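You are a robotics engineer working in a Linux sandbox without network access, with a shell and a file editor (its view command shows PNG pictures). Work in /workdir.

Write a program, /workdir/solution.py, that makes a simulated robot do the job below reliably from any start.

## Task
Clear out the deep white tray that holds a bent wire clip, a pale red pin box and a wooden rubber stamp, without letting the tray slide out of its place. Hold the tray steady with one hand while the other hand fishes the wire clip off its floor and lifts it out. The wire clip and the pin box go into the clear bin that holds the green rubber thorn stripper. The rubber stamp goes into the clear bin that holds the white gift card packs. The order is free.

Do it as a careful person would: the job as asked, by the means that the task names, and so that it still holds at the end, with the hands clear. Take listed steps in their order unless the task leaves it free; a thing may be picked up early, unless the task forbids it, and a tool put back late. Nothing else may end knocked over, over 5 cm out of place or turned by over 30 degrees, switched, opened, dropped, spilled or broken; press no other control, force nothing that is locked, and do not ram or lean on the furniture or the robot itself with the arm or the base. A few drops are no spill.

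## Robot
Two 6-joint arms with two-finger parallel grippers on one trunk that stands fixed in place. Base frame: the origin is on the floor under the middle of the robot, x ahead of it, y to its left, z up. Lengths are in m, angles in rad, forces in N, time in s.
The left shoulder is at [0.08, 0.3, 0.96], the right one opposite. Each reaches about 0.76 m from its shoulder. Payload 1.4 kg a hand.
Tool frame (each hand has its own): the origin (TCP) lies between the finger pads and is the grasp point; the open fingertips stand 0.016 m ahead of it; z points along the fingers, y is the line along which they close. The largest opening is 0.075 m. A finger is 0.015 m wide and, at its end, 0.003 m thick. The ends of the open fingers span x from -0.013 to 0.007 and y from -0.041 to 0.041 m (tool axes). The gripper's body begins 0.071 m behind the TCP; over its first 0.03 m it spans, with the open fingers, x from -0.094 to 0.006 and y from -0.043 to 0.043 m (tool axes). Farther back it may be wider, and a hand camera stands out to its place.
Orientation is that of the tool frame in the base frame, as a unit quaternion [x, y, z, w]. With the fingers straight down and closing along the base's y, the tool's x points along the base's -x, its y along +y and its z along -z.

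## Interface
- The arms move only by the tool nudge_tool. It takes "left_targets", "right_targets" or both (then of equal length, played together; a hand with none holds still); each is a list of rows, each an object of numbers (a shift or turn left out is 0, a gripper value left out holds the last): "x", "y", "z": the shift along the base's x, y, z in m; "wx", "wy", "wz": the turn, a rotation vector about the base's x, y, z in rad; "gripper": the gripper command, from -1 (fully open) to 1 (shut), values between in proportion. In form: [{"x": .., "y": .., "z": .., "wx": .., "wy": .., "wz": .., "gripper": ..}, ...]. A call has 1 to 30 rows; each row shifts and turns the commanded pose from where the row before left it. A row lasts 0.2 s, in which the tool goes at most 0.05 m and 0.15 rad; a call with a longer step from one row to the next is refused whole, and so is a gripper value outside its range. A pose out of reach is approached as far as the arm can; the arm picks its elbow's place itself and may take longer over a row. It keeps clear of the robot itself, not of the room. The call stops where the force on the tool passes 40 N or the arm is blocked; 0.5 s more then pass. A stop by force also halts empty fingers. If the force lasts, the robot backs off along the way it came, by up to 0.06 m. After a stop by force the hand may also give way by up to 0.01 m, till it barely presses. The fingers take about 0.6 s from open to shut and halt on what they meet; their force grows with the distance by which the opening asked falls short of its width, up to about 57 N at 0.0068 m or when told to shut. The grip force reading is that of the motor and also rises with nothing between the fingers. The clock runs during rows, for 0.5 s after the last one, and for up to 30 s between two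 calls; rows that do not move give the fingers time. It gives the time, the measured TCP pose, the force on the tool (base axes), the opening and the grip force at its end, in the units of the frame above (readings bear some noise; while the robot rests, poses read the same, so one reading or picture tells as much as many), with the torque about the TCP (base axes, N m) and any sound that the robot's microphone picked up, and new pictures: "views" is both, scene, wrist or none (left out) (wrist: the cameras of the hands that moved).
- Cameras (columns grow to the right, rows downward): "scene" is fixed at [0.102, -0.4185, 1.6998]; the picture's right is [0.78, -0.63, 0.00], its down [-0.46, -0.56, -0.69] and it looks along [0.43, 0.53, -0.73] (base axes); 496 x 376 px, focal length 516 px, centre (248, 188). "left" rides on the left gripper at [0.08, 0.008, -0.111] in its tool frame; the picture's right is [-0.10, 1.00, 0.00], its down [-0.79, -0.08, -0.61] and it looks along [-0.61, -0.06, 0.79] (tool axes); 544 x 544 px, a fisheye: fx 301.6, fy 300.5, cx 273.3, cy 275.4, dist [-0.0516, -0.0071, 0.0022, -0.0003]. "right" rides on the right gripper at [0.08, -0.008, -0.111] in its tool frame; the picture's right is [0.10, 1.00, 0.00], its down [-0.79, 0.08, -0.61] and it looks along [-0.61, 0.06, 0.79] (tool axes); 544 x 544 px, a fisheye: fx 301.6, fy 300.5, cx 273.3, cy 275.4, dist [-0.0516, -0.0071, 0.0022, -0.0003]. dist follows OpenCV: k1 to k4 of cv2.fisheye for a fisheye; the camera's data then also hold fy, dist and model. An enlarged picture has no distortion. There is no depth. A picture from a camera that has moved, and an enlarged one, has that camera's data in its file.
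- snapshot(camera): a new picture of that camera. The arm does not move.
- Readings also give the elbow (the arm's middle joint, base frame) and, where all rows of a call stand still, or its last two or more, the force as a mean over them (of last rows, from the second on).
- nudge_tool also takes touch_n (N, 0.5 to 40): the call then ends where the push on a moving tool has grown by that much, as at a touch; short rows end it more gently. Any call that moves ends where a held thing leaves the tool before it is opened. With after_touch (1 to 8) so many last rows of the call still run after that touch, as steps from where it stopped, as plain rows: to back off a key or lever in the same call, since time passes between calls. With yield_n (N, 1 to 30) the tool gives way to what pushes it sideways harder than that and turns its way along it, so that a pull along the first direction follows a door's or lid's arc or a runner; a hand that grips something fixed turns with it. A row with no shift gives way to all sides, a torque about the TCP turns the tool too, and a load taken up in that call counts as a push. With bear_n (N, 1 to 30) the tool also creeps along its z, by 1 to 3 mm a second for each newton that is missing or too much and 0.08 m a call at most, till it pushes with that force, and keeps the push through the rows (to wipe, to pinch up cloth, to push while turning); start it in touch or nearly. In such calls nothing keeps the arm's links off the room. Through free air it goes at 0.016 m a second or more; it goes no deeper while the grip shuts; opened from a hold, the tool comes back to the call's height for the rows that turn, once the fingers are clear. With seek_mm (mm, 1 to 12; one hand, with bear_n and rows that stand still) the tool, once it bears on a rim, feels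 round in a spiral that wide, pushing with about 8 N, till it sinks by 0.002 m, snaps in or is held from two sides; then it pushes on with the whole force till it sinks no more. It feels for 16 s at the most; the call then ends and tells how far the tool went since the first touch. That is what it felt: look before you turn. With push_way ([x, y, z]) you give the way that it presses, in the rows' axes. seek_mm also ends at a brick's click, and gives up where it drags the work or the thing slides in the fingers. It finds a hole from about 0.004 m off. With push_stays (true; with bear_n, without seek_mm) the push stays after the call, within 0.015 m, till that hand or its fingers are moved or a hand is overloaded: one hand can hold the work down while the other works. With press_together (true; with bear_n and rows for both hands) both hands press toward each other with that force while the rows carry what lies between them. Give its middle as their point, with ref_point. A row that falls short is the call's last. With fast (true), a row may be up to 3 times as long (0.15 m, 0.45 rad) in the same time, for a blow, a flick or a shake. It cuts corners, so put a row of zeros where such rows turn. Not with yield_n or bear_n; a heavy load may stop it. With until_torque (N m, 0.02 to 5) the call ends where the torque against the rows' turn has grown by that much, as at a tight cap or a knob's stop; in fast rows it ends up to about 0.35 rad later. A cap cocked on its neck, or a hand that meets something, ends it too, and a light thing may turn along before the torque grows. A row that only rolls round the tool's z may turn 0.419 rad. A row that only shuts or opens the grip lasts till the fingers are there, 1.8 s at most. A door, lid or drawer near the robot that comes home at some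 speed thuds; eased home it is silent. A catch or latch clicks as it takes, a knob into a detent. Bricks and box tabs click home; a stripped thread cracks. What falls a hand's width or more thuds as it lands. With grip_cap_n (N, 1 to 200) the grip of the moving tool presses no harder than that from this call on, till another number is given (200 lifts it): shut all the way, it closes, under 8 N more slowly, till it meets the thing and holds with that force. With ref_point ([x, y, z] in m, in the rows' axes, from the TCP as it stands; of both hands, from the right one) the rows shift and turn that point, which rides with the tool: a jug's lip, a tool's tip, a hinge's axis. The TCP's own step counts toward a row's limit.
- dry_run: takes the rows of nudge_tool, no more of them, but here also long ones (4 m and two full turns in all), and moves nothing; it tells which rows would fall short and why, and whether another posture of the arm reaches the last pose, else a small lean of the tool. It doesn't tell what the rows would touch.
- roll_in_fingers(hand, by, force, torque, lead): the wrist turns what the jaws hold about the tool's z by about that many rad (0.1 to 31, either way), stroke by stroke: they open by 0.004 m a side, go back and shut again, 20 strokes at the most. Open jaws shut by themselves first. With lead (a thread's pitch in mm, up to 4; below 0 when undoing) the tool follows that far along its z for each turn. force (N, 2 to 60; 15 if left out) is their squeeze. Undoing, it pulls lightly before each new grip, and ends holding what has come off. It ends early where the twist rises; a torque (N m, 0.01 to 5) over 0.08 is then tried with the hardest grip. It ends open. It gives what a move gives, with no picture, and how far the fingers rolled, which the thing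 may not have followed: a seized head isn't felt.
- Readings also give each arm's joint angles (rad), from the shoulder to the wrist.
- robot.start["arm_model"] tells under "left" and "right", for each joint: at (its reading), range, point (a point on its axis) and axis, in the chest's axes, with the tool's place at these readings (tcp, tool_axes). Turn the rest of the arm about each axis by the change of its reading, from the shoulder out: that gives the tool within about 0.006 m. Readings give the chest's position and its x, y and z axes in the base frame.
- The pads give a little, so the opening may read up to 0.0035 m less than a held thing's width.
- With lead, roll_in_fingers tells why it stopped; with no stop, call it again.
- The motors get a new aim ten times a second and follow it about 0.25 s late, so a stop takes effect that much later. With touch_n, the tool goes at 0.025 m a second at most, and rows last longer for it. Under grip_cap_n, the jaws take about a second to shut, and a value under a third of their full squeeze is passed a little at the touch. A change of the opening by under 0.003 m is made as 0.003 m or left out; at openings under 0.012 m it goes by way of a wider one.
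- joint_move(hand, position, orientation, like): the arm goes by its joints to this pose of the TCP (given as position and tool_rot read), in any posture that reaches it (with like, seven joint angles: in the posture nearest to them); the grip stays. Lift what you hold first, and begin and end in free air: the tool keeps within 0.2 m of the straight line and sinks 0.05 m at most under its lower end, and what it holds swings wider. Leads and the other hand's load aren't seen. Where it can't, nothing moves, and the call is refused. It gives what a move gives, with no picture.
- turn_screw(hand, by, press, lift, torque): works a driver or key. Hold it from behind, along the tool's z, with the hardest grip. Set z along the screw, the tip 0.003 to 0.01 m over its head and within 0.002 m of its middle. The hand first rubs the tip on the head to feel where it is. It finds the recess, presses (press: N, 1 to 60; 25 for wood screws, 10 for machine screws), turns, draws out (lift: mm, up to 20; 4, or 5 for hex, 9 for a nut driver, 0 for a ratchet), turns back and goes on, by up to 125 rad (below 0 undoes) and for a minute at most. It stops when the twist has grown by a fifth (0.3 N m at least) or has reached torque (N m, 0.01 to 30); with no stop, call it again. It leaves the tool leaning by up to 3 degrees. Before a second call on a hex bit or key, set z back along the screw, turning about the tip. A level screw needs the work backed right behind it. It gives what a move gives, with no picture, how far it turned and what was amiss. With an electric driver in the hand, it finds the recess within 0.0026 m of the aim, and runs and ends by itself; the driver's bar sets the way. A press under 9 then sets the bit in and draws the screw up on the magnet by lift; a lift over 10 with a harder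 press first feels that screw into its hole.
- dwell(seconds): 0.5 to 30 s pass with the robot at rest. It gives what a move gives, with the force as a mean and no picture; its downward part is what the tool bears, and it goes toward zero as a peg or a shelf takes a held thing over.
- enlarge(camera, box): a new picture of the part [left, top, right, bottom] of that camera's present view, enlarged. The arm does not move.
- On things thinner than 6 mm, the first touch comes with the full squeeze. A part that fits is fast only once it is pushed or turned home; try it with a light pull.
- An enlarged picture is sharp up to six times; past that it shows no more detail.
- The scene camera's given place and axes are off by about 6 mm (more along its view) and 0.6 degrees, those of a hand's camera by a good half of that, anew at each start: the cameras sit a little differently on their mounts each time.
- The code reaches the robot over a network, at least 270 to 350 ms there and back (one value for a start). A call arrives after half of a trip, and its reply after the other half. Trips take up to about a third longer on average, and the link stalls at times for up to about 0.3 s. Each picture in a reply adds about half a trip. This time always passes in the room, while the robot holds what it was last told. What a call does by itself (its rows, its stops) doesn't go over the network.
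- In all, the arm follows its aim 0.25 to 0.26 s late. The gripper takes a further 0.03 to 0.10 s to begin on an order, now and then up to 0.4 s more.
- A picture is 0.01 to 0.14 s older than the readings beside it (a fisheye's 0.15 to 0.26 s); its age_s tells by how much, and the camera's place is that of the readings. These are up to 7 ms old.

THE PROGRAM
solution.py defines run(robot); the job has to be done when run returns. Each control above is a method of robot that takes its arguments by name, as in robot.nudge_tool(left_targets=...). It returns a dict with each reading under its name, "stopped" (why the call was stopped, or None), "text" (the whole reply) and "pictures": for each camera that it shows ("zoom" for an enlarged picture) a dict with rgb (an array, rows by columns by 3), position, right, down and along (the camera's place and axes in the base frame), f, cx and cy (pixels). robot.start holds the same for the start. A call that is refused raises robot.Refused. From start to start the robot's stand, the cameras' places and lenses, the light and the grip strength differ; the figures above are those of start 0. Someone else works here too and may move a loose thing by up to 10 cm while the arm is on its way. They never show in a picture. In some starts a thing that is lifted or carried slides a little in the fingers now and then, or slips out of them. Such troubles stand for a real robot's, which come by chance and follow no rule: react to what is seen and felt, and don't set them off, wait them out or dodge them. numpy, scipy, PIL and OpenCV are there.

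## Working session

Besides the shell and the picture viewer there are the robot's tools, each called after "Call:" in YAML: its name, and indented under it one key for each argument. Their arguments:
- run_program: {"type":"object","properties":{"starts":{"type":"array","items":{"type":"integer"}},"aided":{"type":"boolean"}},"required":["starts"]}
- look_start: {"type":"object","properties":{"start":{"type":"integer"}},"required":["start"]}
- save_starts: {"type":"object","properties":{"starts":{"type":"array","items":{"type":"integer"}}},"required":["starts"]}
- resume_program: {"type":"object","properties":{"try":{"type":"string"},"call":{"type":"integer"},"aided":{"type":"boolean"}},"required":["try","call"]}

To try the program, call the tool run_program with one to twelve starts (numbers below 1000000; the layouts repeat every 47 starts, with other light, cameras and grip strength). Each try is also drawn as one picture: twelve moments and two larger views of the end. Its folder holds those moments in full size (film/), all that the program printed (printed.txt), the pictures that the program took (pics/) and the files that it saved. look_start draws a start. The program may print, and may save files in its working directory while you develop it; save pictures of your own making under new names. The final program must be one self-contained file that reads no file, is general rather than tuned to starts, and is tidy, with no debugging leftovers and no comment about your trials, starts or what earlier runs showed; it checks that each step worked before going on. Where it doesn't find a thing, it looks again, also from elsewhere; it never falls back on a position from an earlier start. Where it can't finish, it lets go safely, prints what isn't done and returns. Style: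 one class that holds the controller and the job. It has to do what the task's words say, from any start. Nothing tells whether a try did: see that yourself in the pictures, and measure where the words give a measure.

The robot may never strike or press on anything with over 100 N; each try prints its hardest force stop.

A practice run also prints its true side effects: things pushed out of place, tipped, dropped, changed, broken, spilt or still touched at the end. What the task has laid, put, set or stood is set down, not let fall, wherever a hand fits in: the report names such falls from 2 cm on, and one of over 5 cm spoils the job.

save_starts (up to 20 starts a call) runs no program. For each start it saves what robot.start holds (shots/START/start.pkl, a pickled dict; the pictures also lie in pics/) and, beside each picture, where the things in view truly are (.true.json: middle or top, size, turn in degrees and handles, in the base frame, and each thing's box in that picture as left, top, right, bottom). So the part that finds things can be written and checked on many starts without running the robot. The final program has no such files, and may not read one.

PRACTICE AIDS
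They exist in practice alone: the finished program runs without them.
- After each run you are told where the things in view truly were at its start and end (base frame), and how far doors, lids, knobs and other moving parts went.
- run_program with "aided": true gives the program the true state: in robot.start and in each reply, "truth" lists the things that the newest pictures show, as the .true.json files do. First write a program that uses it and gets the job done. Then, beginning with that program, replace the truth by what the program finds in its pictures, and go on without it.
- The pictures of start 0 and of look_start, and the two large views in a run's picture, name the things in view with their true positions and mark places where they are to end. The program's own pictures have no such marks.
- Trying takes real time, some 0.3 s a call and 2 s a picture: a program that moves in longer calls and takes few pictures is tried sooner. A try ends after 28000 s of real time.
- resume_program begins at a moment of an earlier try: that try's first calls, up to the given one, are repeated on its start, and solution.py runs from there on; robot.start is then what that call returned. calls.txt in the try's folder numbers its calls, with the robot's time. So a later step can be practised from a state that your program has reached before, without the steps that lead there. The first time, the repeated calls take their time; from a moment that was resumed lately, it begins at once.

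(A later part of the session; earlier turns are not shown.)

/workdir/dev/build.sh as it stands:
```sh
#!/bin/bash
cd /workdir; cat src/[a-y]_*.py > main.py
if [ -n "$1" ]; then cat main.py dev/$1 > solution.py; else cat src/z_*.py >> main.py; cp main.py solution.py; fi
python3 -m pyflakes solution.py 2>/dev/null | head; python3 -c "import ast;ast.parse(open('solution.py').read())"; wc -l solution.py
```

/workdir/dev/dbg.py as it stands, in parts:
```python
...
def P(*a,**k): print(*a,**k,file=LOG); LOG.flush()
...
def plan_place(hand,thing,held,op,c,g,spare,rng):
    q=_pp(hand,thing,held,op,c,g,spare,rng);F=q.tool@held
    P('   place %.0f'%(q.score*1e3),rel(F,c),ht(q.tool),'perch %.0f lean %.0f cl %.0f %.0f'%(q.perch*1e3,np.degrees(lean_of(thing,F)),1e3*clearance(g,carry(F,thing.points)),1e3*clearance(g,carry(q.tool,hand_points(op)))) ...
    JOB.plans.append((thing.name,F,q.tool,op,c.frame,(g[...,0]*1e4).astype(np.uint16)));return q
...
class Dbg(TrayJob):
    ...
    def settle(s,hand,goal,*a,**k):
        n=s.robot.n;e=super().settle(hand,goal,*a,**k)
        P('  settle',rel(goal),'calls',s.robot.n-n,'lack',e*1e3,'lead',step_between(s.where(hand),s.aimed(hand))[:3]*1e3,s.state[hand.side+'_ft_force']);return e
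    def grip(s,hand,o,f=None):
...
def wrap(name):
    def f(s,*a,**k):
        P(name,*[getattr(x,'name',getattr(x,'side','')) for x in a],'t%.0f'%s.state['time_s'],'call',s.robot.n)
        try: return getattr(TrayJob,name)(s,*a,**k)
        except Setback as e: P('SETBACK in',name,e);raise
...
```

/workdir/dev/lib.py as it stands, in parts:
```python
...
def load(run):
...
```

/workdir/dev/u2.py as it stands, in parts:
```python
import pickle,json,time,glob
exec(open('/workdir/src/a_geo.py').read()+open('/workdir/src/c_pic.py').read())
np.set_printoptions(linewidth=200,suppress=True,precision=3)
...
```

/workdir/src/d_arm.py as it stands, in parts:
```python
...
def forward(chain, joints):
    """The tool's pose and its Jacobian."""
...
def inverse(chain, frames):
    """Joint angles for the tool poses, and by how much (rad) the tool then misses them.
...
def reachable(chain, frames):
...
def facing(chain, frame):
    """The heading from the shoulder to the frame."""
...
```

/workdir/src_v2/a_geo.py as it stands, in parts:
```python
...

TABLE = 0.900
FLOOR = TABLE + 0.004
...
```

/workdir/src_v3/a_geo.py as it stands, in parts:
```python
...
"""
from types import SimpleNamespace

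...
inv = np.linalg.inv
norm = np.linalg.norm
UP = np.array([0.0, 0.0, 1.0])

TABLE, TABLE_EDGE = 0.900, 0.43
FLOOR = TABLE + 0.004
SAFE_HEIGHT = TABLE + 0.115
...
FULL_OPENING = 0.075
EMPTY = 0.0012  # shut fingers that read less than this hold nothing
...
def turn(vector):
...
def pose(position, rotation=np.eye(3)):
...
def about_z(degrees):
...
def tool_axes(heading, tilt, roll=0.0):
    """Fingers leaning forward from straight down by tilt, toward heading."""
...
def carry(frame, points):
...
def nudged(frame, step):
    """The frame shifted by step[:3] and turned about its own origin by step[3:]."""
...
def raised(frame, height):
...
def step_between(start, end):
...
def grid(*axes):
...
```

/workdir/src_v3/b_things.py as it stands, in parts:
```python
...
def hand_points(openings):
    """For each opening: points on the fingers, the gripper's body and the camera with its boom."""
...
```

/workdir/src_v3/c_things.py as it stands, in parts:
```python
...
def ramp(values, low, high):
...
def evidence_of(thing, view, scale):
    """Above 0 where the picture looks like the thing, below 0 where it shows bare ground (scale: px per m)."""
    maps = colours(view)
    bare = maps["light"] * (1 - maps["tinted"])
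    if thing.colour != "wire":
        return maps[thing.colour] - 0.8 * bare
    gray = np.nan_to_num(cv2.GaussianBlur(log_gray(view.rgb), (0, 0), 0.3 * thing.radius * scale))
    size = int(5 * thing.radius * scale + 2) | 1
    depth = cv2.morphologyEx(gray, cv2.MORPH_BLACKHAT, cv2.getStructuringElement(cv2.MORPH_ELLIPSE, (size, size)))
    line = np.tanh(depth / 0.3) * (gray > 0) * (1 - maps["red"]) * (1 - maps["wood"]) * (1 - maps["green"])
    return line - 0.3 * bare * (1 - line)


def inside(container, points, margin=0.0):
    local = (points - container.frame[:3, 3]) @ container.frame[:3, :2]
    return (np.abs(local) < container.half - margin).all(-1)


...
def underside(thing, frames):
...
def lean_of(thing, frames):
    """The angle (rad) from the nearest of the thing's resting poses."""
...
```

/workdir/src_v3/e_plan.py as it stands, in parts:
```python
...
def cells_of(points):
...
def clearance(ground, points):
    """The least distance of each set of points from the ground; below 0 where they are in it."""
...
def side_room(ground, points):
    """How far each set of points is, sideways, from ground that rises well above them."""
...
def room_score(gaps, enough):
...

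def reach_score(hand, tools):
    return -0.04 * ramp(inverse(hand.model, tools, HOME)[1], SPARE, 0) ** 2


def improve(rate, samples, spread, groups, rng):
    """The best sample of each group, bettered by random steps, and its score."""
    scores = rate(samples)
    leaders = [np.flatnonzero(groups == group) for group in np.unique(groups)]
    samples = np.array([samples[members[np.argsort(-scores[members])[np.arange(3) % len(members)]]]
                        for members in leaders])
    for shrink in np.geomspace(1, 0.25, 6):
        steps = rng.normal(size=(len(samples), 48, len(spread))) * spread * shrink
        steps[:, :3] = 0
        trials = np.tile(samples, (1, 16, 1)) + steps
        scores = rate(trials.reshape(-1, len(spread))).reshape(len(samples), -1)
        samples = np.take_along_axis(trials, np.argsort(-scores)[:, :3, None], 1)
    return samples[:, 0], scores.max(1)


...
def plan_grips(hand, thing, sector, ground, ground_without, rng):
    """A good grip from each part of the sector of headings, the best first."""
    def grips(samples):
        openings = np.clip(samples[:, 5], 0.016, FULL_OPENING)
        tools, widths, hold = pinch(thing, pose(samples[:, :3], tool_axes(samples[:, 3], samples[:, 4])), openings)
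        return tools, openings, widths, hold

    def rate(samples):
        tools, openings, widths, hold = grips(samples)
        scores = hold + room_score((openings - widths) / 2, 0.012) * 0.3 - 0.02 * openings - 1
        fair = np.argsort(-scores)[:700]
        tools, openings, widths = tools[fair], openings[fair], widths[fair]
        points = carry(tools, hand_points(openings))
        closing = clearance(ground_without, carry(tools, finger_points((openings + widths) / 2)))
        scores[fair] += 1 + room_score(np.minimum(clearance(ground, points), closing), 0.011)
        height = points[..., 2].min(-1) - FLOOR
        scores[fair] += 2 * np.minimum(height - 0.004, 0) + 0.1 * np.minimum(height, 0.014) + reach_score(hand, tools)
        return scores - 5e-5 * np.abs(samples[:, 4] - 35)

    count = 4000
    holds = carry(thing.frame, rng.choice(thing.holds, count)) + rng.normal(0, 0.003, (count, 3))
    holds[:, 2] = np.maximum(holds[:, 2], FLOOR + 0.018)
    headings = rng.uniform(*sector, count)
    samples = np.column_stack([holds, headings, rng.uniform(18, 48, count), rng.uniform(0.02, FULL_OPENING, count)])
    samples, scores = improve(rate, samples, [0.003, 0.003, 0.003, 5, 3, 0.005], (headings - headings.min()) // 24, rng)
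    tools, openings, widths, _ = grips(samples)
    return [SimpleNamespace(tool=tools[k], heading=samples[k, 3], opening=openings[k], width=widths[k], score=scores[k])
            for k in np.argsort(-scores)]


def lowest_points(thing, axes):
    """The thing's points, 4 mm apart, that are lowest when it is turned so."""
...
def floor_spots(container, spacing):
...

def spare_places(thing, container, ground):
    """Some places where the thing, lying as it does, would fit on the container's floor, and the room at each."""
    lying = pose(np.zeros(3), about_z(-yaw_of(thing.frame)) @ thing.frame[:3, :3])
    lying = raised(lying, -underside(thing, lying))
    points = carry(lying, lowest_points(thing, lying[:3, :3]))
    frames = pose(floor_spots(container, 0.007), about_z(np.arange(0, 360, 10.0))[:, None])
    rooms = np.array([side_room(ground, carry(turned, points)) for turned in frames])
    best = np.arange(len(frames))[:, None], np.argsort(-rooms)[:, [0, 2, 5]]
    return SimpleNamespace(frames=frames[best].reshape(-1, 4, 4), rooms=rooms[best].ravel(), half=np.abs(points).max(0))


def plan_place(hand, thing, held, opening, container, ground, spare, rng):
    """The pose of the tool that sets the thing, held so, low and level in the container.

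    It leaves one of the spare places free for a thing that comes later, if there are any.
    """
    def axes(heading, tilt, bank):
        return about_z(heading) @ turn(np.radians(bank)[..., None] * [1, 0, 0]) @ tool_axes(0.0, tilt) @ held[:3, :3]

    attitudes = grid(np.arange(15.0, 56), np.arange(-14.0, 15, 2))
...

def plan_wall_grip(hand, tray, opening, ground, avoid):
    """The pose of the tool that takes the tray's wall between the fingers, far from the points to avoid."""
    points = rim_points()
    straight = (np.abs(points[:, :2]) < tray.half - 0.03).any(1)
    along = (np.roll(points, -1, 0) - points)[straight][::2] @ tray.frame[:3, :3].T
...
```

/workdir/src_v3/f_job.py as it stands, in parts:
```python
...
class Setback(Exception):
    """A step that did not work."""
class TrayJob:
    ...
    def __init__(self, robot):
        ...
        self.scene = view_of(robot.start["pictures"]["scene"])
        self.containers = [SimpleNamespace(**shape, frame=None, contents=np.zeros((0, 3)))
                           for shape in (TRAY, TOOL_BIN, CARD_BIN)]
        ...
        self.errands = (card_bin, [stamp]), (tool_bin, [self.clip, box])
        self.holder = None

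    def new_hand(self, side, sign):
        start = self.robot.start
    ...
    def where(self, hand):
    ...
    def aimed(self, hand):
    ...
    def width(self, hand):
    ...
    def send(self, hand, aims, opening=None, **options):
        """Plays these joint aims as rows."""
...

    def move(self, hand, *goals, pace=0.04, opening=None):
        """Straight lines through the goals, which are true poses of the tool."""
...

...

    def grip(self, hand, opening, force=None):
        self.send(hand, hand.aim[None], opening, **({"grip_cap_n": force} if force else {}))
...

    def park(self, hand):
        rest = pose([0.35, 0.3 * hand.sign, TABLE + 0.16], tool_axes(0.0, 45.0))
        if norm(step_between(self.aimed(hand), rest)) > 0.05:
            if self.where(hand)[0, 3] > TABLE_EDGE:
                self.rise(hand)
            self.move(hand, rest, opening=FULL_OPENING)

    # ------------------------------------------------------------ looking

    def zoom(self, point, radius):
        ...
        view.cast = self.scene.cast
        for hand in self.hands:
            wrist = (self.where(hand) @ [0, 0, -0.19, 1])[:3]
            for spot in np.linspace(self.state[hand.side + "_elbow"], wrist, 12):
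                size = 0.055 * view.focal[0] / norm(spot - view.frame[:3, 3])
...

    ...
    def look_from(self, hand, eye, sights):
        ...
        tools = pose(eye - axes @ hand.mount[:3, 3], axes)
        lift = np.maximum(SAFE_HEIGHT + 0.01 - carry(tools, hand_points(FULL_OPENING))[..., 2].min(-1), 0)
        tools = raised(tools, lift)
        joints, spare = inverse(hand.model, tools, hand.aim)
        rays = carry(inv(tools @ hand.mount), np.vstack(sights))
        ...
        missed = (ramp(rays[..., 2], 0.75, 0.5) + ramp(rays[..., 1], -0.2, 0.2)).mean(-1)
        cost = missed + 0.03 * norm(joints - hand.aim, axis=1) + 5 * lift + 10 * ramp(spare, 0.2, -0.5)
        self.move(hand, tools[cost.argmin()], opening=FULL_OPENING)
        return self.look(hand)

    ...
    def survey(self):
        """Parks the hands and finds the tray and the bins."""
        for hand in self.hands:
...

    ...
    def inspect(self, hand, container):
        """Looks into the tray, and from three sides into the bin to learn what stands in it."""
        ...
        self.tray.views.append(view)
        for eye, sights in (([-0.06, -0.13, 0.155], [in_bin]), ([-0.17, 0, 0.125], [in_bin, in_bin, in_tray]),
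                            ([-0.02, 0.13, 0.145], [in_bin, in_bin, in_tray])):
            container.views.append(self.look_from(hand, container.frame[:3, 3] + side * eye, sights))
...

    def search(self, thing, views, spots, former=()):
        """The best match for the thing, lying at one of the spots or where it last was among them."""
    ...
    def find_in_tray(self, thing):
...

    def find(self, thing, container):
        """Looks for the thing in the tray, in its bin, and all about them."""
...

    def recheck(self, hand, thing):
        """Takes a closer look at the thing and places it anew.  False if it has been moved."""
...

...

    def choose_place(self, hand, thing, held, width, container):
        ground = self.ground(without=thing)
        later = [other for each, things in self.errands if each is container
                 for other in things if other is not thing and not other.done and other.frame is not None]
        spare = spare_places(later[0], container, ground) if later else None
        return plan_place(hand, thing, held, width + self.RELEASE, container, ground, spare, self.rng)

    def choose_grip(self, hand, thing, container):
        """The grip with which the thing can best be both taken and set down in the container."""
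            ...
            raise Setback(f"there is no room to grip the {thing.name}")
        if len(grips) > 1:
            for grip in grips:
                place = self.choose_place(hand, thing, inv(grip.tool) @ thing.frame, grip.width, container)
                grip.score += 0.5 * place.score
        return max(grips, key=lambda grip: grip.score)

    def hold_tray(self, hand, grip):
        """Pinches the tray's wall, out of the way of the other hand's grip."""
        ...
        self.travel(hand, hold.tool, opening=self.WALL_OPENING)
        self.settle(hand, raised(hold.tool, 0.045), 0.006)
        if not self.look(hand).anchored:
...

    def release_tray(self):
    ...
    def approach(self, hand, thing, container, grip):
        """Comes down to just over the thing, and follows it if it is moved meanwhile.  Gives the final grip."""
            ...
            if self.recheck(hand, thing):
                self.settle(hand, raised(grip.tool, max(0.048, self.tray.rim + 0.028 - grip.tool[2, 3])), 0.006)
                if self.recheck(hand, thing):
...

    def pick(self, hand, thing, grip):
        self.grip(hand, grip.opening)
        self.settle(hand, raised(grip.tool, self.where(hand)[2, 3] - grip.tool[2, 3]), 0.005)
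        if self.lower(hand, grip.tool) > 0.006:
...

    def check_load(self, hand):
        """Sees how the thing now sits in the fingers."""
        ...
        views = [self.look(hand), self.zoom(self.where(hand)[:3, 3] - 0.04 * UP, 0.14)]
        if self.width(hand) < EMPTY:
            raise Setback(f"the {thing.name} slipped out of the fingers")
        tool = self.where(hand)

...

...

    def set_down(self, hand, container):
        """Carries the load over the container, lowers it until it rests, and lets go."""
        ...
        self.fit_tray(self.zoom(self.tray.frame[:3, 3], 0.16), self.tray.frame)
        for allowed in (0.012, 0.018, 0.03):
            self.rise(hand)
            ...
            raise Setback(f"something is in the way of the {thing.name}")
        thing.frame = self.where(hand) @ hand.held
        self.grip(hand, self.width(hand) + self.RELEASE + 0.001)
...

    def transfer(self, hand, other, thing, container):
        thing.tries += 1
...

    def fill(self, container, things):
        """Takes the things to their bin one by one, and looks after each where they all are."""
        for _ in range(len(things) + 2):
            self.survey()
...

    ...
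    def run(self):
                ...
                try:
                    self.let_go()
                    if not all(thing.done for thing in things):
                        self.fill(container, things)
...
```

View /workdir/view/m.png

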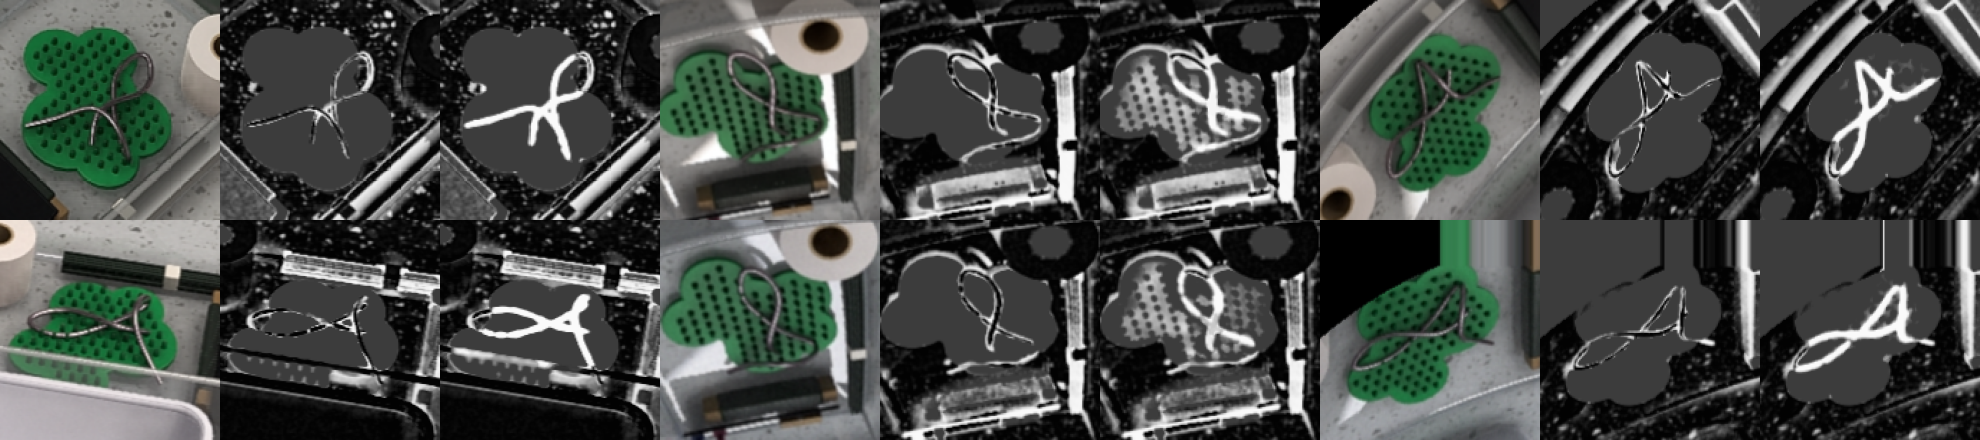

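```bash
cd /workdir; python3 - <<'EOF'
def sub(f,a,b,cnt=1):
    s=open(f).read(); assert s.count(a)>=1,(f,a); open(f,'w').write(s.replace(a,b) if cnt==0 else s.replace(a,b,cnt))
def cut(f,a,b,new):
    s=open(f).read(); i=s.index(a); j=s.index(b,i) if b else len(s); open(f,'w').write(s[:i]+new+s[j:])
f='src/c_things.py'
cut(f,'    depth = cv2.morphologyEx(gray','def inside','''    disc = cv2.getStructuringElement(cv2.MORPH_ELLIPSE, (size, size))
    dark, on_green = (cv2.morphologyEx(image, cv2.MORPH_BLACKHAT, disc) for image in (gray, maps["green"]))
    line = np.maximum(np.tanh(dark / 0.3) * (1 - maps["green"]), on_green)
    line *= (gray > 0) * (1 - maps["red"]) * (1 - maps["wood"])
    return line - 0.3 * bare * (1 - line)


''')
f='src/e_plan.py'
cut(f,'def reach_score','def improve','''def reach_score(hand, tools):
    return -np.array([0.3, 0.05]) @ inverse(hand.model, raised(tools, np.array([[0], [0.045]])))[1]


''')
cut(f,'def spare_places','def plan_place','')
cut(f,'def plan_place','def plan_wall_grip','''def plan_place(hand, thing, held, opening, container, ground, later, rng):
    """The pose of the tool that sets the thing, held so, low and level in the container.

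    Later, if given, is such a plan for the next thing: one of its good places is to stay free.
    """
    def axes(heading, tilt, bank):
        return about_z(heading) @ turn(np.radians(bank)[..., None] * [1, 0, 0]) @ tool_axes(0.0, tilt) @ held[:3, :3]

    attitudes = grid(np.arange(15.0, 56), np.arange(-14.0, 15, 2))
    level, bank = attitudes[lean_of(thing, axes(0.0, *attitudes.T)).argmin()]
    bottom = lowest_points(thing, axes(0.0, level, bank))

    def places(samples):
        frames = pose(np.pad(samples[:, :2], [(0, 0), (0, 1)]), axes(samples[:, 2], samples[:, 3], bank))
        frames = raised(frames, FLOOR - underside(thing, frames))
        points = carry(frames, bottom)
        perch = np.maximum((ground[..., 0][cells_of(points)] - points[..., 2]).max(-1), 0)
        return raised(frames, perch), points + perch[:, None, None] * UP, perch

    def rate(samples):
        frames, points, perch = places(samples)
        scores = 0.02 * np.tanh(side_room(ground, points) / 0.012) - 0.8 * perch - 1
        scores += 0.004 * np.tanh(clearance(ground, points) / 0.006)
        scores -= 0.1 * np.maximum(lean_of(thing, frames) - 0.03, 0) + ~inside(container, frames[:, :3, 3])
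        fair = np.argsort(-scores)[:max(600, len(scores) // 4)]
        tools = frames[fair] @ inv(held)
        if later:
            local = carry(inv(later.frames), carry(frames[fair], thing.points[:30])[:, None])
            apart = (np.abs(local) - later.half).max(-1).min(-1)
            scores[fair] += (later.scores + np.minimum(apart - 0.014, 0)).max(-1)
        points = carry(tools, hand_points(opening))
        scores[fair] += 1 + room_score(clearance(ground, points), 0.009) + reach_score(hand, tools)
        scores[fair] += 2 * np.minimum(points[..., 2].min(-1) - FLOOR - 0.002, 0)
        return scores

    count = 8000
    spots = rng.choice(floor_spots(container, 0.002), count)[:, :2]
    headings = facing(hand.model, container.frame) + rng.uniform(-95, 95, count)
    samples = np.column_stack([spots, headings, np.clip(level + rng.normal(0, 3, count), 15, 60)])
    scores = rate(samples)
    good = np.argsort(-scores)[:100]
    leaders, ranks = improve(rate, samples, scores, [0.005, 0.005, 6, 2], (headings - headings.min()) // 32, rng)
    samples, scores = np.vstack([leaders, samples[good]]), np.r_[ranks, scores[good]]
    frames, _, perch = places(samples)
    best = scores.argmax()
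    tool = frames[best] @ inv(held)
    sinks = np.linspace(0, perch[best], 12)
    gaps = clearance(ground, carry(raised(tool, -sinks), hand_points(opening)))
    return SimpleNamespace(tool=tool, sink=sinks[gaps >= min(gaps[0], 0.003)].max(), score=scores[best],
                           frames=frames, scores=scores, half=np.abs(thing.corners).max(0))


''')
sub(f,'def improve(rate, samples, spread, groups, rng):','def improve(rate, samples, scores, spread, groups, rng):')
sub(f,'''    scores = rate(samples)
    leaders = [np''','''    leaders = [np''')
sub(f,'''    samples, scores = improve(rate, samples, [0.003, 0.003, 0.003, 5, 3, 0.005], (headings - headings.min()) // 24, rng)
''','''    spread = [0.003, 0.003, 0.003, 5, 3, 0.005]
    samples, scores = improve(rate, samples, rate(samples), spread, (headings - headings.min()) // 24, rng)
''')
sub(f,"+ 0.1 * np.minimum(height, 0.014)","+ 0.2 * np.minimum(height, 0.014)")
f='src/f_job.py'
cut(f,'    def move(self','    def grip(self','''    def move(self, hand, goal, pace=0.04, opening=None, high=False):
        """A straight line to the goal, which is a true pose of the tool; if high, one that clears the table."""
        start = self.aimed(hand)
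        step = step_between(start, goal)
        count = int(max(norm(step[:3]) / pace, norm(step[3:]) / min(0.12, 5 * pace))) + 1
        path = nudged(start, np.linspace(0, step, count + 1)[1:])
        self.send(hand, inverse(hand.model, self.above(hand, path) if high else path)[0], opening)

    def settle(self, hand, goal, tolerance, press=0.012):
        """Leads the soft arm by as much as it trails, downward by press at most.  False if it is held up."""
        goal = reachable(hand.model, goal)
        for _ in range(8):
            error = step_between(self.where(hand), goal)
            lack = norm(error[:3] / tolerance)
            if lack < 1 and norm(error[3:]) < 0.06:
                break
            if error[2] < -0.002 and self.aimed(hand)[2, 3] < goal[2, 3] - press + 0.001:
                break
            lead = np.clip(self.aimed(hand)[:3, 3] - self.where(hand)[:3, 3], [-0.015, -0.015, -press], 0.015)
            self.move(hand, pose(lead) @ goal, np.clip(norm(error[:3]) / 4, 0.003, 0.015))
        return norm(step_between(self.where(hand), goal)[:3] / tolerance) < 2

    def lower(self, hand, goal, press=0.012):
        """Comes down on the goal by stages, and ends where something is in the way.  Gives the height left."""
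        for height in (0.04, 0.022, 0.01):
            if self.where(hand)[2, 3] > goal[2, 3] + height + 0.006:
                if not self.settle(hand, raised(goal, height), [0.003, 0.003, 0.006]):
                    break
        else:
            self.settle(hand, goal, 0.003, press)
        return self.where(hand)[2, 3] - goal[2, 3]

    def above(self, hand, tools):
        """The poses raised until the hand and its load clear all that stands on the table."""
        points = hand_points(FULL_OPENING)
        if hand.load:
            points = np.vstack([points, carry(hand.held, hand.load.corners)])
        for _ in range(2):
            lowest = carry(reachable(hand.model, tools), points)[..., 2].min(-1)
            tools = raised(tools, np.maximum(SAFE_HEIGHT - lowest, 0))
        return tools

    def rise(self, hand):
        if self.above(hand, self.where(hand))[2, 3] > self.where(hand)[2, 3] + 0.012:
            self.move(hand, self.above(hand, self.aimed(hand)), 0.015)

    def travel(self, hand, tool, pace=0.04, opening=None):
        """Up, and across to above the pose."""
        self.rise(hand)
        self.move(hand, self.above(hand, tool), pace, opening, high=True)

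''')
cut(f,'    def park(self','    # ------------------------------------------------------------ looking','''    def park(self, hand):
        rest = pose([0.35, 0.3 * hand.sign, TABLE + 0.16], tool_axes(0.0, 45.0))
        if norm(step_between(self.aimed(hand), rest)) > 0.05:
            self.travel(hand, rest, opening=FULL_OPENING)

''')
sub(f,"joints, spare = inverse(hand.model, tools, hand.aim)","joints, strain = inverse(hand.model, tools)")
sub(f,"+ 5 * lift + 10 * ramp(spare, 0.2, -0.5)\n        self.move(hand, tools[cost.argmin()], opening=FULL_OPENING)","+ 5 * lift + 10 * strain\n        self.travel(hand, tools[cost.argmin()], opening=FULL_OPENING)")
sub(f,"lift = np.maximum(SAFE_HEIGHT + 0.01 - carry","lift = np.maximum(SAFE_HEIGHT - carry")
sub(f,"frame=None, contents=np.zeros((0, 3)))","frame=None, contents=np.zeros((0, 3)), later=None)")
cut(f,'    def choose_place','    def choose_grip','''    def choose_place(self, hand, thing, held, width, container):
        ground = self.ground(without=thing)
        return plan_place(hand, thing, held, width + self.RELEASE, container, ground, container.later, self.rng)

''')
cut(f,'        if len(grips) > 1:','    def hold_tray','''        for grip in grips:
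            grip.place = self.choose_place(hand, thing, inv(grip.tool) @ thing.frame, grip.width, container)
        return max(grips, key=lambda grip: grip.score + 0.5 * grip.place.score)

''')
sub(f,'''        if self.width(hand) < EMPTY:
            raise Setback''','''        if self.width(hand) < EMPTY:
            hand.load = None
            raise Setback''')
cut(f,'        for allowed in (0.012','        thing.frame = self.where(hand) @ hand.held','''        for allowed in (0.012, 0.018, np.inf if container is self.tray else 0.03):
            self.rise(hand)
            self.check_load(hand)
            place = self.choose_place(hand, thing, hand.held, self.width(hand), container)
            self.travel(hand, place.tool, 0.02)
            if self.lower(hand, raised(place.tool, -place.sink), press=0.008) < place.sink + allowed:
                break
            blocked = carry(inv(container.frame) @ self.where(hand) @ hand.held, thing.points)
            container.contents = np.vstack([container.contents, blocked[blocked[:, 2] < blocked[:, 2].min() + 0.002]])
        else:
            raise Setback(f"something is in the way of the {thing.name}")
''')
cut(f,'    def transfer','XXXX' if 0 else None,'''    def transfer(self, hand, other, things, container):
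        """Takes the first of the things to the container, where it leaves room for the second."""
        thing = things[0]
        thing.tries += 1
        container.later = None
        if len(things) > 1:
            with suppress(Setback):
                container.later = self.choose_grip(hand, things[1], container).place
        grip = self.choose_grip(hand, thing, container)
        if thing is self.clip and inside(self.tray, thing.frame[:3, 3]):
            self.hold_tray(other, grip)
        self.pick(hand, thing, self.approach(hand, thing, container, grip))
        self.release_tray()
        self.set_down(hand, container)

    def fill(self, container, things):
        """Takes the things to their bin one by one, and looks after each where they all are."""
        self.let_go()
        for _ in range(len(things) + 2):
            self.survey()
            hand, other = self.hands if container.frame[1, 3] > self.tray.frame[1, 3] else self.hands[::-1]
            self.inspect(hand, container)
            for thing in self.things:
                if any(thing is each for each in things):
                    self.find(hand, thing, container)
                elif not thing.done:
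                    self.find_in_tray(thing)
            waiting = [thing for thing in things if not thing.done and thing.frame is not None]
            if not waiting:
                return
            self.transfer(hand, other, sorted(waiting, key=lambda thing: thing.tries // 2), container)

    def let_go(self):
        """Frees both hands and parks them; a load goes back into the tray."""
        self.release_tray()
        for hand in self.hands:
            if hand.load:
                self.set_down(hand, self.tray)
            self.park(hand)

    def attempt(self, step, *arguments):
        try:
            step(*arguments)
            return True
        except (Setback, self.robot.Refused) as setback:
            print(f"Setback: {setback}.")
            return False

    def run(self):
        for self.round in range(self.ROUNDS):
            for container, things in self.errands:
                if not all(thing.done for thing in things):
                    self.attempt(self.fill, container, things)
        if not any(self.attempt(self.let_go) for _ in range(3)):
            print("Not done: the hands are not clear.")
        for container, things in self.errands:
            for thing in things:
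                print(f"{'Done' if thing.done else 'Not done'}: the {thing.name} into the {container.name}.")


''')
sub(f,"        self.holder = None\n\n    def new_hand","        self.holder, self.round = None, 0\n\n    def new_hand")
sub(f,'''        for hand in self.hands:
            self.park(hand)
        for count''','''        self.let_go()
        for count''')
sub(f,'''        self.let_go()
        for _ in range(len(things) + 2):''','''        for _ in range(len(things) + 2):''')
sub(f,'"""Parks the hands and finds','"""Clears the view and finds')
cut(f,'    def find(self','    def recheck','''    def find(self, hand, thing, container):
        """Looks for the thing in the tray, in its bin, and then all about them."""
        views = container.views + self.tray.views
        if self.find_in_tray(thing):
            thing.former = views
        elif not self.find_among(thing, container, floor_spots(container, 0.01), container.views):
            low, high = np.sort([self.tray.frame[:2, 3], container.frame[:2, 3]], 0) + [[-0.1, -0.19], [0.14, 0.19]]
            about = grid(*map(np.arange, low, high, [0.012] * 2), [FLOOR])
            if not self.find_among(thing, container, about, views) and not thing.done:
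                thing.frame = None
                print(f"The {thing.name} was not found.")

    def find_among(self, thing, container, spots, views):
        fit = self.search(thing, views, spots, thing.former[:len(views)])
        if np.sort(fit.matches)[-3:].sum() < 0.8:
            return False
        thing.frame, thing.views = fit.frame, views
        thing.done = inside(container, fit.frame[:3, 3], 0.005) and fit.frame[2, 3] < container.rim - 0.005
        return True

''')
sub(f,"self.settle(hand, raised(grip.tool, self.where(hand)[2, 3] - grip.tool[2, 3]), 0.005)","self.settle(hand, raised(grip.tool, self.where(hand)[2, 3] - grip.tool[2, 3]), [0.005, 0.005, 0.012])")
sub(f,"self.settle(hand, raised(hold.tool, 0.045), 0.006)","self.settle(hand, raised(hold.tool, 0.045), 0.008)")
sub(f,"grip.tool[2, 3])), 0.006)","grip.tool[2, 3])), 0.008)")
sub('src/a_geo.py',"from types import","from contextlib import suppress\nfrom types import")
f='dev/dbg.py'
sub(f,"'perch %.0f lean %.0f cl %.0f %.0f'%(q.perch*1e3,","'perch %.0f sink %.0f lean %.0f cl %.0f %.0f'%((underside(thing,F)-FLOOR)*1e3,q.sink*1e3,")
sub(f,"'lack',e*1e3,","e,'lack',step_between(s.where(hand),goal)[:3]*1e3,")
sub(f,"P(name,*[getattr(x,'name',getattr(x,'side','')) for x in a]","P(name,*[getattr(x[0] if isinstance(x,list) else x,'name',getattr(x,'side','')) for x in a]")
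EOF
dev/build.sh dbg.py; grep -n "leaned" src/*.py
```

```text
1365 solution.py
```

Call:
run_program:
  starts: [0,1,2,3]
  aided: true

```text
start 0: the program ran to its end; ended at 217 s after 91 calls; force stops 0; side effects: none; picture: runs/013_start0/film.png
truly, at the start (base frame, m): rubber stamp middle [0.54, -0.005, 0.943], turned 0.0 degrees; card bin middle [0.56, -0.135, 0.934], turned 90.0 degrees; ribbon tray middle [0.54, 0.07, 0.936], turned 90.0 degrees; bent wire clip middle [0.547, 0.125, 0.913], turned 90.0 degrees; tool bin middle [0.56, 0.285, 0.934], turned 90.0 degrees; pin box middle [0.54, 0.055, 0.924], turned 0.0 degrees; gold ring middle [0.529, -0.179, 0.912], turned -150.0 degrees; lace roll middle [0.488, 0.325, 0.921], turned 89.0 degrees; gold ring middle [0.528, -0.165, 0.915], turned -90.0 degrees; gold ring middle [0.527, -0.156, 0.909], turned 150.0 degrees; gold ring middle [0.529, -0.156, 0.912], turned -130.0 degrees; ring tub middle [0.54, -0.167, 0.926], turned 90.0 degrees; gold ring middle [0.552, -0.17, 0.915], turned -110.0 degrees; key bunch middle [0.603, -0.251, 0.908], turned 0.0 degrees; gold ring middle [0.551, -0.156, 0.912], turned -170.0 degrees; gift card pack middle [0.54, -0.128, 0.942], turned 90.0 degrees
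truly, at the end (base frame, m): rubber stamp middle [0.54, -0.005, 0.943], turned 0.0 degrees; card bin middle [0.56, -0.135, 0.934], turned 90.0 degrees; ribbon tray middle [0.54, 0.07, 0.936], turned 90.0 degrees; bent wire clip middle [0.547, 0.125, 0.913], turned 90.0 degrees; tool bin middle [0.56, 0.285, 0.934], turned 90.0 degrees; pin box middle [0.54, 0.055, 0.924], turned 0.0 degrees; lace roll middle [0.488, 0.325, 0.921], turned 89.0 degrees; thorn stripper middle [0.549, 0.286, 0.906], turned 89.0 degrees; gold ring middle [0.528, -0.165, 0.915], turned -90.0 degrees; ring tub middle [0.54, -0.167, 0.926], turned 90.0 degrees; gold ring middle [0.529, -0.156, 0.912], turned -130.0 degrees; gold ring middle [0.527, -0.156, 0.909], turned 150.0 degrees; gold ring middle [0.551, -0.179, 0.912], turned 170.0 degrees; gold ring middle [0.552, -0.17, 0.915], turned -110.0 degrees; gift card pack middle [0.54, -0.128, 0.942], turned 90.0 degrees; stub wire bundle middle [0.584, 0.343, 0.909], turned 90.0 degrees
Setback: the right arm stopped: out of reach.
Setback: the left arm stopped: out of reach.
Setback: the right arm stopped: out of reach.
Setback: the left arm stopped: out of reach.
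Setback: the right arm stopped: out of reach.
Setback: the left arm stopped: out of reach.
Setback: the right arm stopped: out of reach.
Setback: the left arm stopped: out of reach.
Setback: the right arm stopped: out of reach.
Setback: the left arm stopped: out of reach.
Setback: the right arm stopped: out of reach.
Setback: the left arm stopped: out of reach.
Not done: the rubber stamp into the bin with the gift cards.
Not done: the wire clip into the bin with the thorn stripper.
Not done: the pin box into the bin with the thorn stripper.

start 1: the program ran to its end; ended at 209 s after 91 calls; force stops 0; side effects: none; picture: runs/013_start1/film.png
truly, at the start (base frame, m): rubber stamp middle [0.54, -0.105, 0.943], turned 0.0 degrees; card bin middle [0.56, -0.235, 0.934], turned 90.0 degrees; ribbon tray middle [0.54, -0.03, 0.936], turned 90.0 degrees; bent wire clip middle [0.547, 0.025, 0.913], turned 90.0 degrees; tool bin middle [0.56, 0.185, 0.934], turned 90.0 degrees; pin box middle [0.54, -0.045, 0.924], turned 0.0 degrees; lace roll middle [0.488, 0.225, 0.921], turned 89.0 degrees; gold ring middle [0.527, -0.256, 0.909], turned 150.0 degrees; gold ring middle [0.528, -0.265, 0.915], turned -90.0 degrees; gold ring middle [0.529, -0.256, 0.912], turned -130.0 degrees; ring tub middle [0.54, -0.267, 0.926], turned 90.0 degrees; gift card pack middle [0.54, -0.228, 0.942], turned 90.0 degrees; gift card pack middle [0.54, -0.211, 0.947], turned 90.0 degrees; thorn stripper middle [0.549, 0.186, 0.906], turned 89.0 degrees; stub wire bundle middle [0.584, 0.243, 0.909], turned 90.0 degrees; key bunch middle [0.603, -0.351, 0.908], turned 0.0 degrees
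truly, at the end (base frame, m): rubber stamp middle [0.54, -0.105, 0.943], turned 0.0 degrees; card bin middle [0.56, -0.235, 0.934], turned 90.0 degrees; ribbon tray middle [0.54, -0.03, 0.936], turned 90.0 degrees; bent wire clip middle [0.547, 0.025, 0.913], turned 90.0 degrees; tool bin middle [0.56, 0.185, 0.934], turned 90.0 degrees; pin box middle [0.54, -0.045, 0.924], turned 0.0 degrees; lace roll middle [0.488, 0.225, 0.921], turned 89.0 degrees; gold ring middle [0.528, -0.265, 0.915], turned -90.0 degrees; gift card pack middle [0.54, -0.228, 0.942], turned 90.0 degrees; gold ring middle [0.529, -0.279, 0.912], turned -150.0 degrees; gold ring middle [0.527, -0.279, 0.909], turned 130.0 degrees; gift card pack middle [0.54, -0.211, 0.947], turned 90.0 degrees; gold ring middle [0.529, -0.256, 0.912], turned -130.0 degrees; gold ring middle [0.527, -0.256, 0.909], turned 150.0 degrees; ring tub middle [0.54, -0.267, 0.926], turned 90.0 degrees; gold ring middle [0.552, -0.27, 0.915], turned -110.0 degrees
Setback: the right arm stopped: out of reach.
Setback: the left arm stopped: out of reach.
Setback: the right arm stopped: out of reach.
Setback: the left arm stopped: out of reach.
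Setback: the right arm stopped: out of reach.
Setback: the left arm stopped: out of reach.
Setback: the right arm stopped: out of reach.
Setback: the left arm stopped: out of reach.
Setback: the right arm stopped: out of reach.
Setback: the left arm stopped: out of reach.
Setback: the right arm stopped: out of reach.
Setback: the left arm stopped: out of reach.
Not done: the rubber stamp into the bin with the gift cards.
Not done: the wire clip into the bin with the thorn stripper.
Not done: the pin box into the bin with the thorn stripper.

start 2: the program ran to its end; ended at 209 s after 91 calls; force stops 0; side effects: none; picture: runs/013_start2/film.png
truly, at the start (base frame, m): rubber stamp middle [0.54, -0.055, 0.943], turned 0.0 degrees; card bin middle [0.56, -0.185, 0.934], turned 90.0 degrees; ribbon tray middle [0.54, 0.02, 0.936], turned 90.0 degrees; bent wire clip middle [0.547, 0.075, 0.913], turned 90.0 degrees; tool bin middle [0.56, 0.235, 0.934], turned 90.0 degrees; pin box middle [0.54, 0.005, 0.924], turned 0.0 degrees; lace roll middle [0.488, 0.275, 0.921], turned 89.0 degrees; gold ring middle [0.527, -0.229, 0.909], turned 130.0 degrees; gold ring middle [0.529, -0.229, 0.912], turned -150.0 degrees; gold ring middle [0.528, -0.215, 0.915], turned -90.0 degrees; gold ring middle [0.529, -0.206, 0.912], turned -130.0 degrees; ring tub middle [0.54, -0.217, 0.926], turned 90.0 degrees; thorn stripper middle [0.549, 0.236, 0.906], turned 89.0 degrees; gold ring middle [0.552, -0.22, 0.915], turned -110.0 degrees; gold ring middle [0.551, -0.206, 0.912], turned -170.0 degrees; gift card pack middle [0.54, -0.178, 0.942], turned 90.0 degrees
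truly, at the end (base frame, m): rubber stamp middle [0.54, -0.055, 0.943], turned 0.0 degrees; card bin middle [0.56, -0.185, 0.934], turned 90.0 degrees; ribbon tray middle [0.54, 0.02, 0.936], turned 90.0 degrees; bent wire clip middle [0.547, 0.075, 0.913], turned 90.0 degrees; tool bin middle [0.56, 0.235, 0.934], turned 90.0 degrees; pin box middle [0.54, 0.005, 0.924], turned 0.0 degrees; lace roll middle [0.488, 0.275, 0.921], turned 89.0 degrees; gold ring middle [0.529, -0.229, 0.912], turned -150.0 degrees; gold ring middle [0.528, -0.215, 0.915], turned -90.0 degrees; ring tub middle [0.54, -0.217, 0.926], turned 90.0 degrees; gold ring middle [0.529, -0.206, 0.912], turned -130.0 degrees; gold ring middle [0.527, -0.206, 0.909], turned 150.0 degrees; gift card pack middle [0.54, -0.178, 0.942], turned 90.0 degrees; thorn stripper middle [0.549, 0.236, 0.906], turned 89.0 degrees; gold ring middle [0.551, -0.229, 0.912], turned 170.0 degrees; gold ring middle [0.552, -0.22, 0.915], turned -110.0 degrees
Setback: the right arm stopped: out of reach.
Setback: the left arm stopped: out of reach.
Setback: the right arm stopped: out of reach.
Setback: the left arm stopped: out of reach.
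Setback: the right arm stopped: out of reach.
Setback: the left arm stopped: out of reach.
Setback: the right arm stopped: out of reach.
Setback: the left arm stopped: out of reach.
Setback: the right arm stopped: out of reach.
Setback: the left arm stopped: out of reach.
Setback: the right arm stopped: out of reach.
Setback: the left arm stopped: out of reach.
Not done: the rubber stamp into the bin with the gift cards.
Not done: the wire clip into the bin with the thorn stripper.
Not done: the pin box into the bin with the thorn stripper.

start 3: the program ran to its end; ended at 206 s after 91 calls; force stops 0; side effects: none; picture: runs/013_start3/film.png
truly, at the start (base frame, m): rubber stamp middle [0.54, -0.005, 0.943], turned 0.0 degrees; card bin middle [0.56, -0.135, 0.934], turned 90.0 degrees; ribbon tray middle [0.54, 0.07, 0.936], turned 90.0 degrees; bent wire clip middle [0.547, 0.125, 0.913], turned 90.0 degrees; tool bin middle [0.56, 0.285, 0.934], turned 90.0 degrees; pin box middle [0.54, 0.055, 0.924], turned 0.0 degrees; gold ring middle [0.527, -0.179, 0.909], turned 130.0 degrees; gold ring middle [0.529, -0.179, 0.912], turned -150.0 degrees; lace roll middle [0.488, 0.325, 0.921], turned 89.0 degrees; gold ring middle [0.528, -0.165, 0.915], turned -90.0 degrees; gold ring middle [0.527, -0.156, 0.909], turned 150.0 degrees; gold ring middle [0.529, -0.156, 0.912], turned -130.0 degrees; gold ring middle [0.551, -0.179, 0.912], turned 170.0 degrees; ring tub middle [0.54, -0.167, 0.926], turned 90.0 degrees; gold ring middle [0.553, -0.179, 0.909], turned 90.0 degrees; gold ring middle [0.552, -0.17, 0.915], turned -110.0 degrees
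truly, at the end (base frame, m): rubber stamp middle [0.54, -0.005, 0.943], turned 0.0 degrees; card bin middle [0.56, -0.135, 0.934], turned 90.0 degrees; ribbon tray middle [0.54, 0.07, 0.936], turned 90.0 degrees; bent wire clip middle [0.547, 0.125, 0.913], turned 90.0 degrees; tool bin middle [0.56, 0.285, 0.934], turned 90.0 degrees; pin box middle [0.54, 0.055, 0.924], turned 0.0 degrees; lace roll middle [0.488, 0.325, 0.921], turned 89.0 degrees; thorn stripper middle [0.549, 0.286, 0.906], turned 89.0 degrees; gold ring middle [0.529, -0.179, 0.912], turned -150.0 degrees; gold ring middle [0.527, -0.179, 0.909], turned 130.0 degrees; gold ring middle [0.528, -0.165, 0.915], turned -90.0 degrees; ring tub middle [0.54, -0.167, 0.926], turned 90.0 degrees; gold ring middle [0.529, -0.156, 0.912], turned -130.0 degrees; gold ring middle [0.527, -0.156, 0.909], turned 150.0 degrees; gold ring middle [0.551, -0.179, 0.912], turned 170.0 degrees; gold ring middle [0.553, -0.179, 0.909], turned 90.0 degrees
Setback: the right arm stopped: out of reach.
Setback: the left arm stopped: out of reach.
Setback: the right arm stopped: out of reach.
Setback: the left arm stopped: out of reach.
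Setback: the right arm stopped: out of reach.
Setback: the left arm stopped: out of reach.
Setback: the right arm stopped: out of reach.
Setback: the left arm stopped: out of reach.
Setback: the right arm stopped: out of reach.
Setback: the left arm stopped: out of reach.
Setback: the right arm stopped: out of reach.
Setback: the left arm stopped: out of reach.
Not done: the rubber stamp into the bin with the gift cards.
Not done: the wire clip into the bin with the thorn stripper.
Not done: the pin box into the bin with the thorn stripper.
```

```bash
cd /workdir; head -22 runs/013_start1/log.txt | cut -c1-400; python3 - <<'EOF'
import pickle,numpy as np
np.set_printoptions(precision=2,suppress=True)
L=pickle.load(open('/workdir/runs/013_start1/log.pkl','rb'))
for e in L['log'][:5]: print(e['n'],e['h'],e['a0'],'\n',e['aims'],e['q'])
EOF
```

```text
fill bin with the gift cards rubber stamp t0 call 0
survey t0 call 0
   outline tray [-1] 0.80 [532. -44.] 0.0
   outline tray [0] 0.69 [532. -45.] -0.5
  tray sc 121 [536.2 -42.5] -0.3
   outline orn stripper [-1] 0.86 [558. 174.] 0.0
   outline orn stripper [1] 0.76 [559. 174.] 0.0
   outline e gift cards [-1] 0.59 [ 558. -248.] 0.0
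   outline e gift cards [2] 0.52 [ 555. -247.] 0.0
inspect right bin with the gift cards t10 call 10
  look 3 right call 12 sc 93 [ -1.  -24.1 -14.1] [-1.2  4.5 -2.3]
   TEXT ['right hand out of reach, approached as far as the arm can: row 8 (row 8: joint 6 at its end (1 is at the shoulder); short by 0.011 m and 0.07 rad)']
SETBACK in inspect the right arm stopped: out of reach
SETBACK in fill the right arm stopped: out of reach
fill bin with the thorn stripper wire clip t28 call 13
survey t28 call 13
   outline tray [4] 0.72 [535.2 -43.5] -0.3
  tray sc 123 [536.3 -42.5] -0.2
   outline orn stripper [5] 0.76 [559. 174.] 0.0
   outline e gift cards [6] 0.52 [ 555. -248.] 0.0
inspect left bin with the thorn stripper t33 call 17
  look 7 left call 19 sc 99 [ -6.2 -13.5   4.2] [-0.1 -1.2  0. ]
1 left [-0.01  0.14  2.07  0.94  1.58 -0.01] 
 [[-0.    0.12  2.03  1.    1.58 -0.  ]
 [-0.    0.1   1.99  1.06  1.58 -0.  ]
 [-0.    0.09  1.94  1.11  1.58 -0.  ]
 [-0.01  0.08  1.89  1.17  1.58 -0.01]
 [-0.01  0.07  1.84  1.23  1.58 -0.01]
 [-0.01  0.07  1.79  1.29  1.58 -0.01]
 [-0.    0.06  1.73  1.35  1.58 -0.  ]
 [-0.01  0.07  1.67  1.4   1.58 -0.01]
 [-0.01  0.03  1.64  1.42  1.58 -0.01]
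 [-0.01 -0.02  1.63  1.42  1.58 -0.01]] [-0.01 -0.01  1.64  1.42  1.57 -0.01]
2 left [-0.01 -0.02  1.63  1.42  1.58 -0.01] 
 [[-0.   -0.09  1.67  1.33  1.57 -0.01]
 [-0.   -0.16  1.73  1.24  1.57 -0.  ]
 [-0.   -0.23  1.79  1.14  1.57 -0.  ]
 [-0.   -0.3   1.85  1.03  1.57 -0.  ]
 [-0.   -0.37  1.93  0.92  1.57 -0.  ]
 [-0.   -0.44  2.    0.8   1.57 -0.  ]] [ 0.   -0.44  2.    0.81  1.57  0.  ]
3 right [ 0.    0.14  2.06  0.93  1.56 -0.  ] 
 [[ 0.    0.12  2.02  0.99  1.56 -0.  ]
 [ 0.    0.1   1.98  1.05  1.56 -0.  ]
 [ 0.    0.09  1.94  1.11  1.56 -0.  ]
 [ 0.    0.08  1.89  1.16  1.56 -0.  ]
 [ 0.    0.07  1.84  1.22  1.56 -0.  ]
 [ 0.    0.07  1.78  1.28  1.56 -0.  ]
 [ 0.    0.07  1.73  1.34  1.56 -0.  ]
 [ 0.    0.07  1.67  1.4   1.56 -0.  ]
 [-0.    0.04  1.63  1.42  1.56 -0.  ]
 [-0.   -0.01  1.62  1.42  1.56 -0.  ]] [ 0.    0.    1.62  1.42  1.56 -0.01]
4 right [-0.   -0.01  1.62  1.42  1.56 -0.  ] 
 [[-0.   -0.08  1.66  1.33  1.56 -0.  ]
 [-0.   -0.15  1.72  1.24  1.57 -0.  ]
 [-0.   -0.23  1.78  1.14  1.57 -0.  ]
 [ 0.   -0.3   1.85  1.03  1.57 -0.  ]
 [ 0.   -0.37  1.92  0.92  1.57  0.  ]
 [ 0.   -0.44  2.    0.8   1.57  0.  ]] [ 0.   -0.43  1.99  0.81  1.57 -0.  ]
11 right [ 0.   -0.44  2.    0.8   1.57  0.  ] 
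 [[ 0.05 -0.42  1.99  0.79  1.58 -0.08]
 [ 0.09 -0.39  1.97  0.79  1.58 -0.16]
 [ 0.14 -0.37  1.95  0.8   1.58 -0.24]
 [ 0.18 -0.34  1.93  0.8   1.59 -0.33]
 [ 0.22 -0.31  1.91  0.81  1.59 -0.41]
 [ 0.25 -0.27  1.89  0.82  1.59 -0.5 ]
 [ 0.29 -0.24  1.86  0.83  1.59 -0.58]
 [ 0.32 -0.21  1.83  0.85  1.59 -0.67]
 [ 0.35 -0.17  1.8   0.87  1.6  -0.76]
 [ 0.38 -0.13  1.76  0.89  1.6  -0.85]
 [ 0.41 -0.09  1.73  0.92  1.6  -0.94]
 [ 0.44 -0.06  1.69  0.94  1.61 -1.03]
 [ 0.46 -0.02  1.65  0.97  1.61 -1.12]
 [ 0.49  0.02  1.61  1.    1.62 -1.21]
 [ 0.51  0.07  1.56  1.03  1.62 -1.3 ]
 [ 0.53  0.11  1.52  1.07  1.63 -1.39]
 [ 0.55  0.15  1.47  1.1   1.64 -1.49]
 [ 0.57  0.19  1.42  1.14  1.66 -1.58]
 [ 0.59  0.24  1.36  1.18  1.67 -1.68]
 [ 0.61  0.28  1.31  1.22  1.69 -1.77]] [ 0.6   0.28  1.31  1.22  1.68 -1.76]
```

```bash
cd /workdir; cat > dev/ed.py <<'EOF'
def sub(f,a,b,cnt=1):
    s=open(f).read(); assert s.count(a)>=1,(f,a); open(f,'w').write(s.replace(a,b) if cnt==0 else s.replace(a,b,cnt))
def cut(f,a,b,new):
    s=open(f).read(); i=s.index(a); j=s.index(b,i) if b else len(s); open(f,'w').write(s[:i]+new+s[j:])
A,B,CP,CT,D,E,F,DBG=['src/'+n+'.py' for n in 'a_geo b_things c_pic c_things d_arm e_plan f_job'.split()]+['dev/dbg.py']
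EOF
python3 - <<'EOF'
exec(open('dev/ed.py').read())
cut(F,'    def move(self','    def settle','''    def move(self, hand, goal, pace):
        """A straight line to the goal, which is a true pose of the tool."""
        start = self.aimed(hand)
        step = step_between(start, goal)
        count = int(max(norm(step[:3]), norm(step[3:]) / 5) / pace) + 1
        self.send(hand, inverse(hand.model, nudged(start, np.linspace(0, step, count + 1)[1:]))[0])

''')
cut(F,'    def travel(self','    def grip(self','''    def travel(self, hand, tool, pace=0.04, opening=None):
        """Up, and across to above the pose."""
        self.rise(hand)
        goal = self.above(hand, tool)
        joints = inverse(hand.model, goal)[0]
        count = int(max(norm(goal[:3, 3] - self.aimed(hand)[:3, 3]), np.abs(joints - hand.aim).max() / 3) / pace) + 1
        path = forward(hand.model, np.linspace(hand.aim, joints, count + 1)[1:])[0]
        self.send(hand, inverse(hand.model, self.above(hand, path))[0], opening)

''')
sub(F,'''(([-0.06, -0.13, 0.155], [in_bin]), ([-0.17, 0, 0.125], [in_bin, in_bin, in_tray]),
                            ([-0.02, 0.13, 0.145], [in_bin, in_bin, in_tray])):''','''(([-0.02, 0.13, 0.145], [in_bin, in_bin, in_tray]),
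                            ([-0.17, 0, 0.125], [in_bin, in_bin, in_tray]), ([-0.06, -0.13, 0.155], [in_bin])):''')
sub(A,'TABLE, TABLE_EDGE = 0.900, 0.43','TABLE = 0.900')
EOF
dev/build.sh dbg.py
```

```text
1368 solution.py
```

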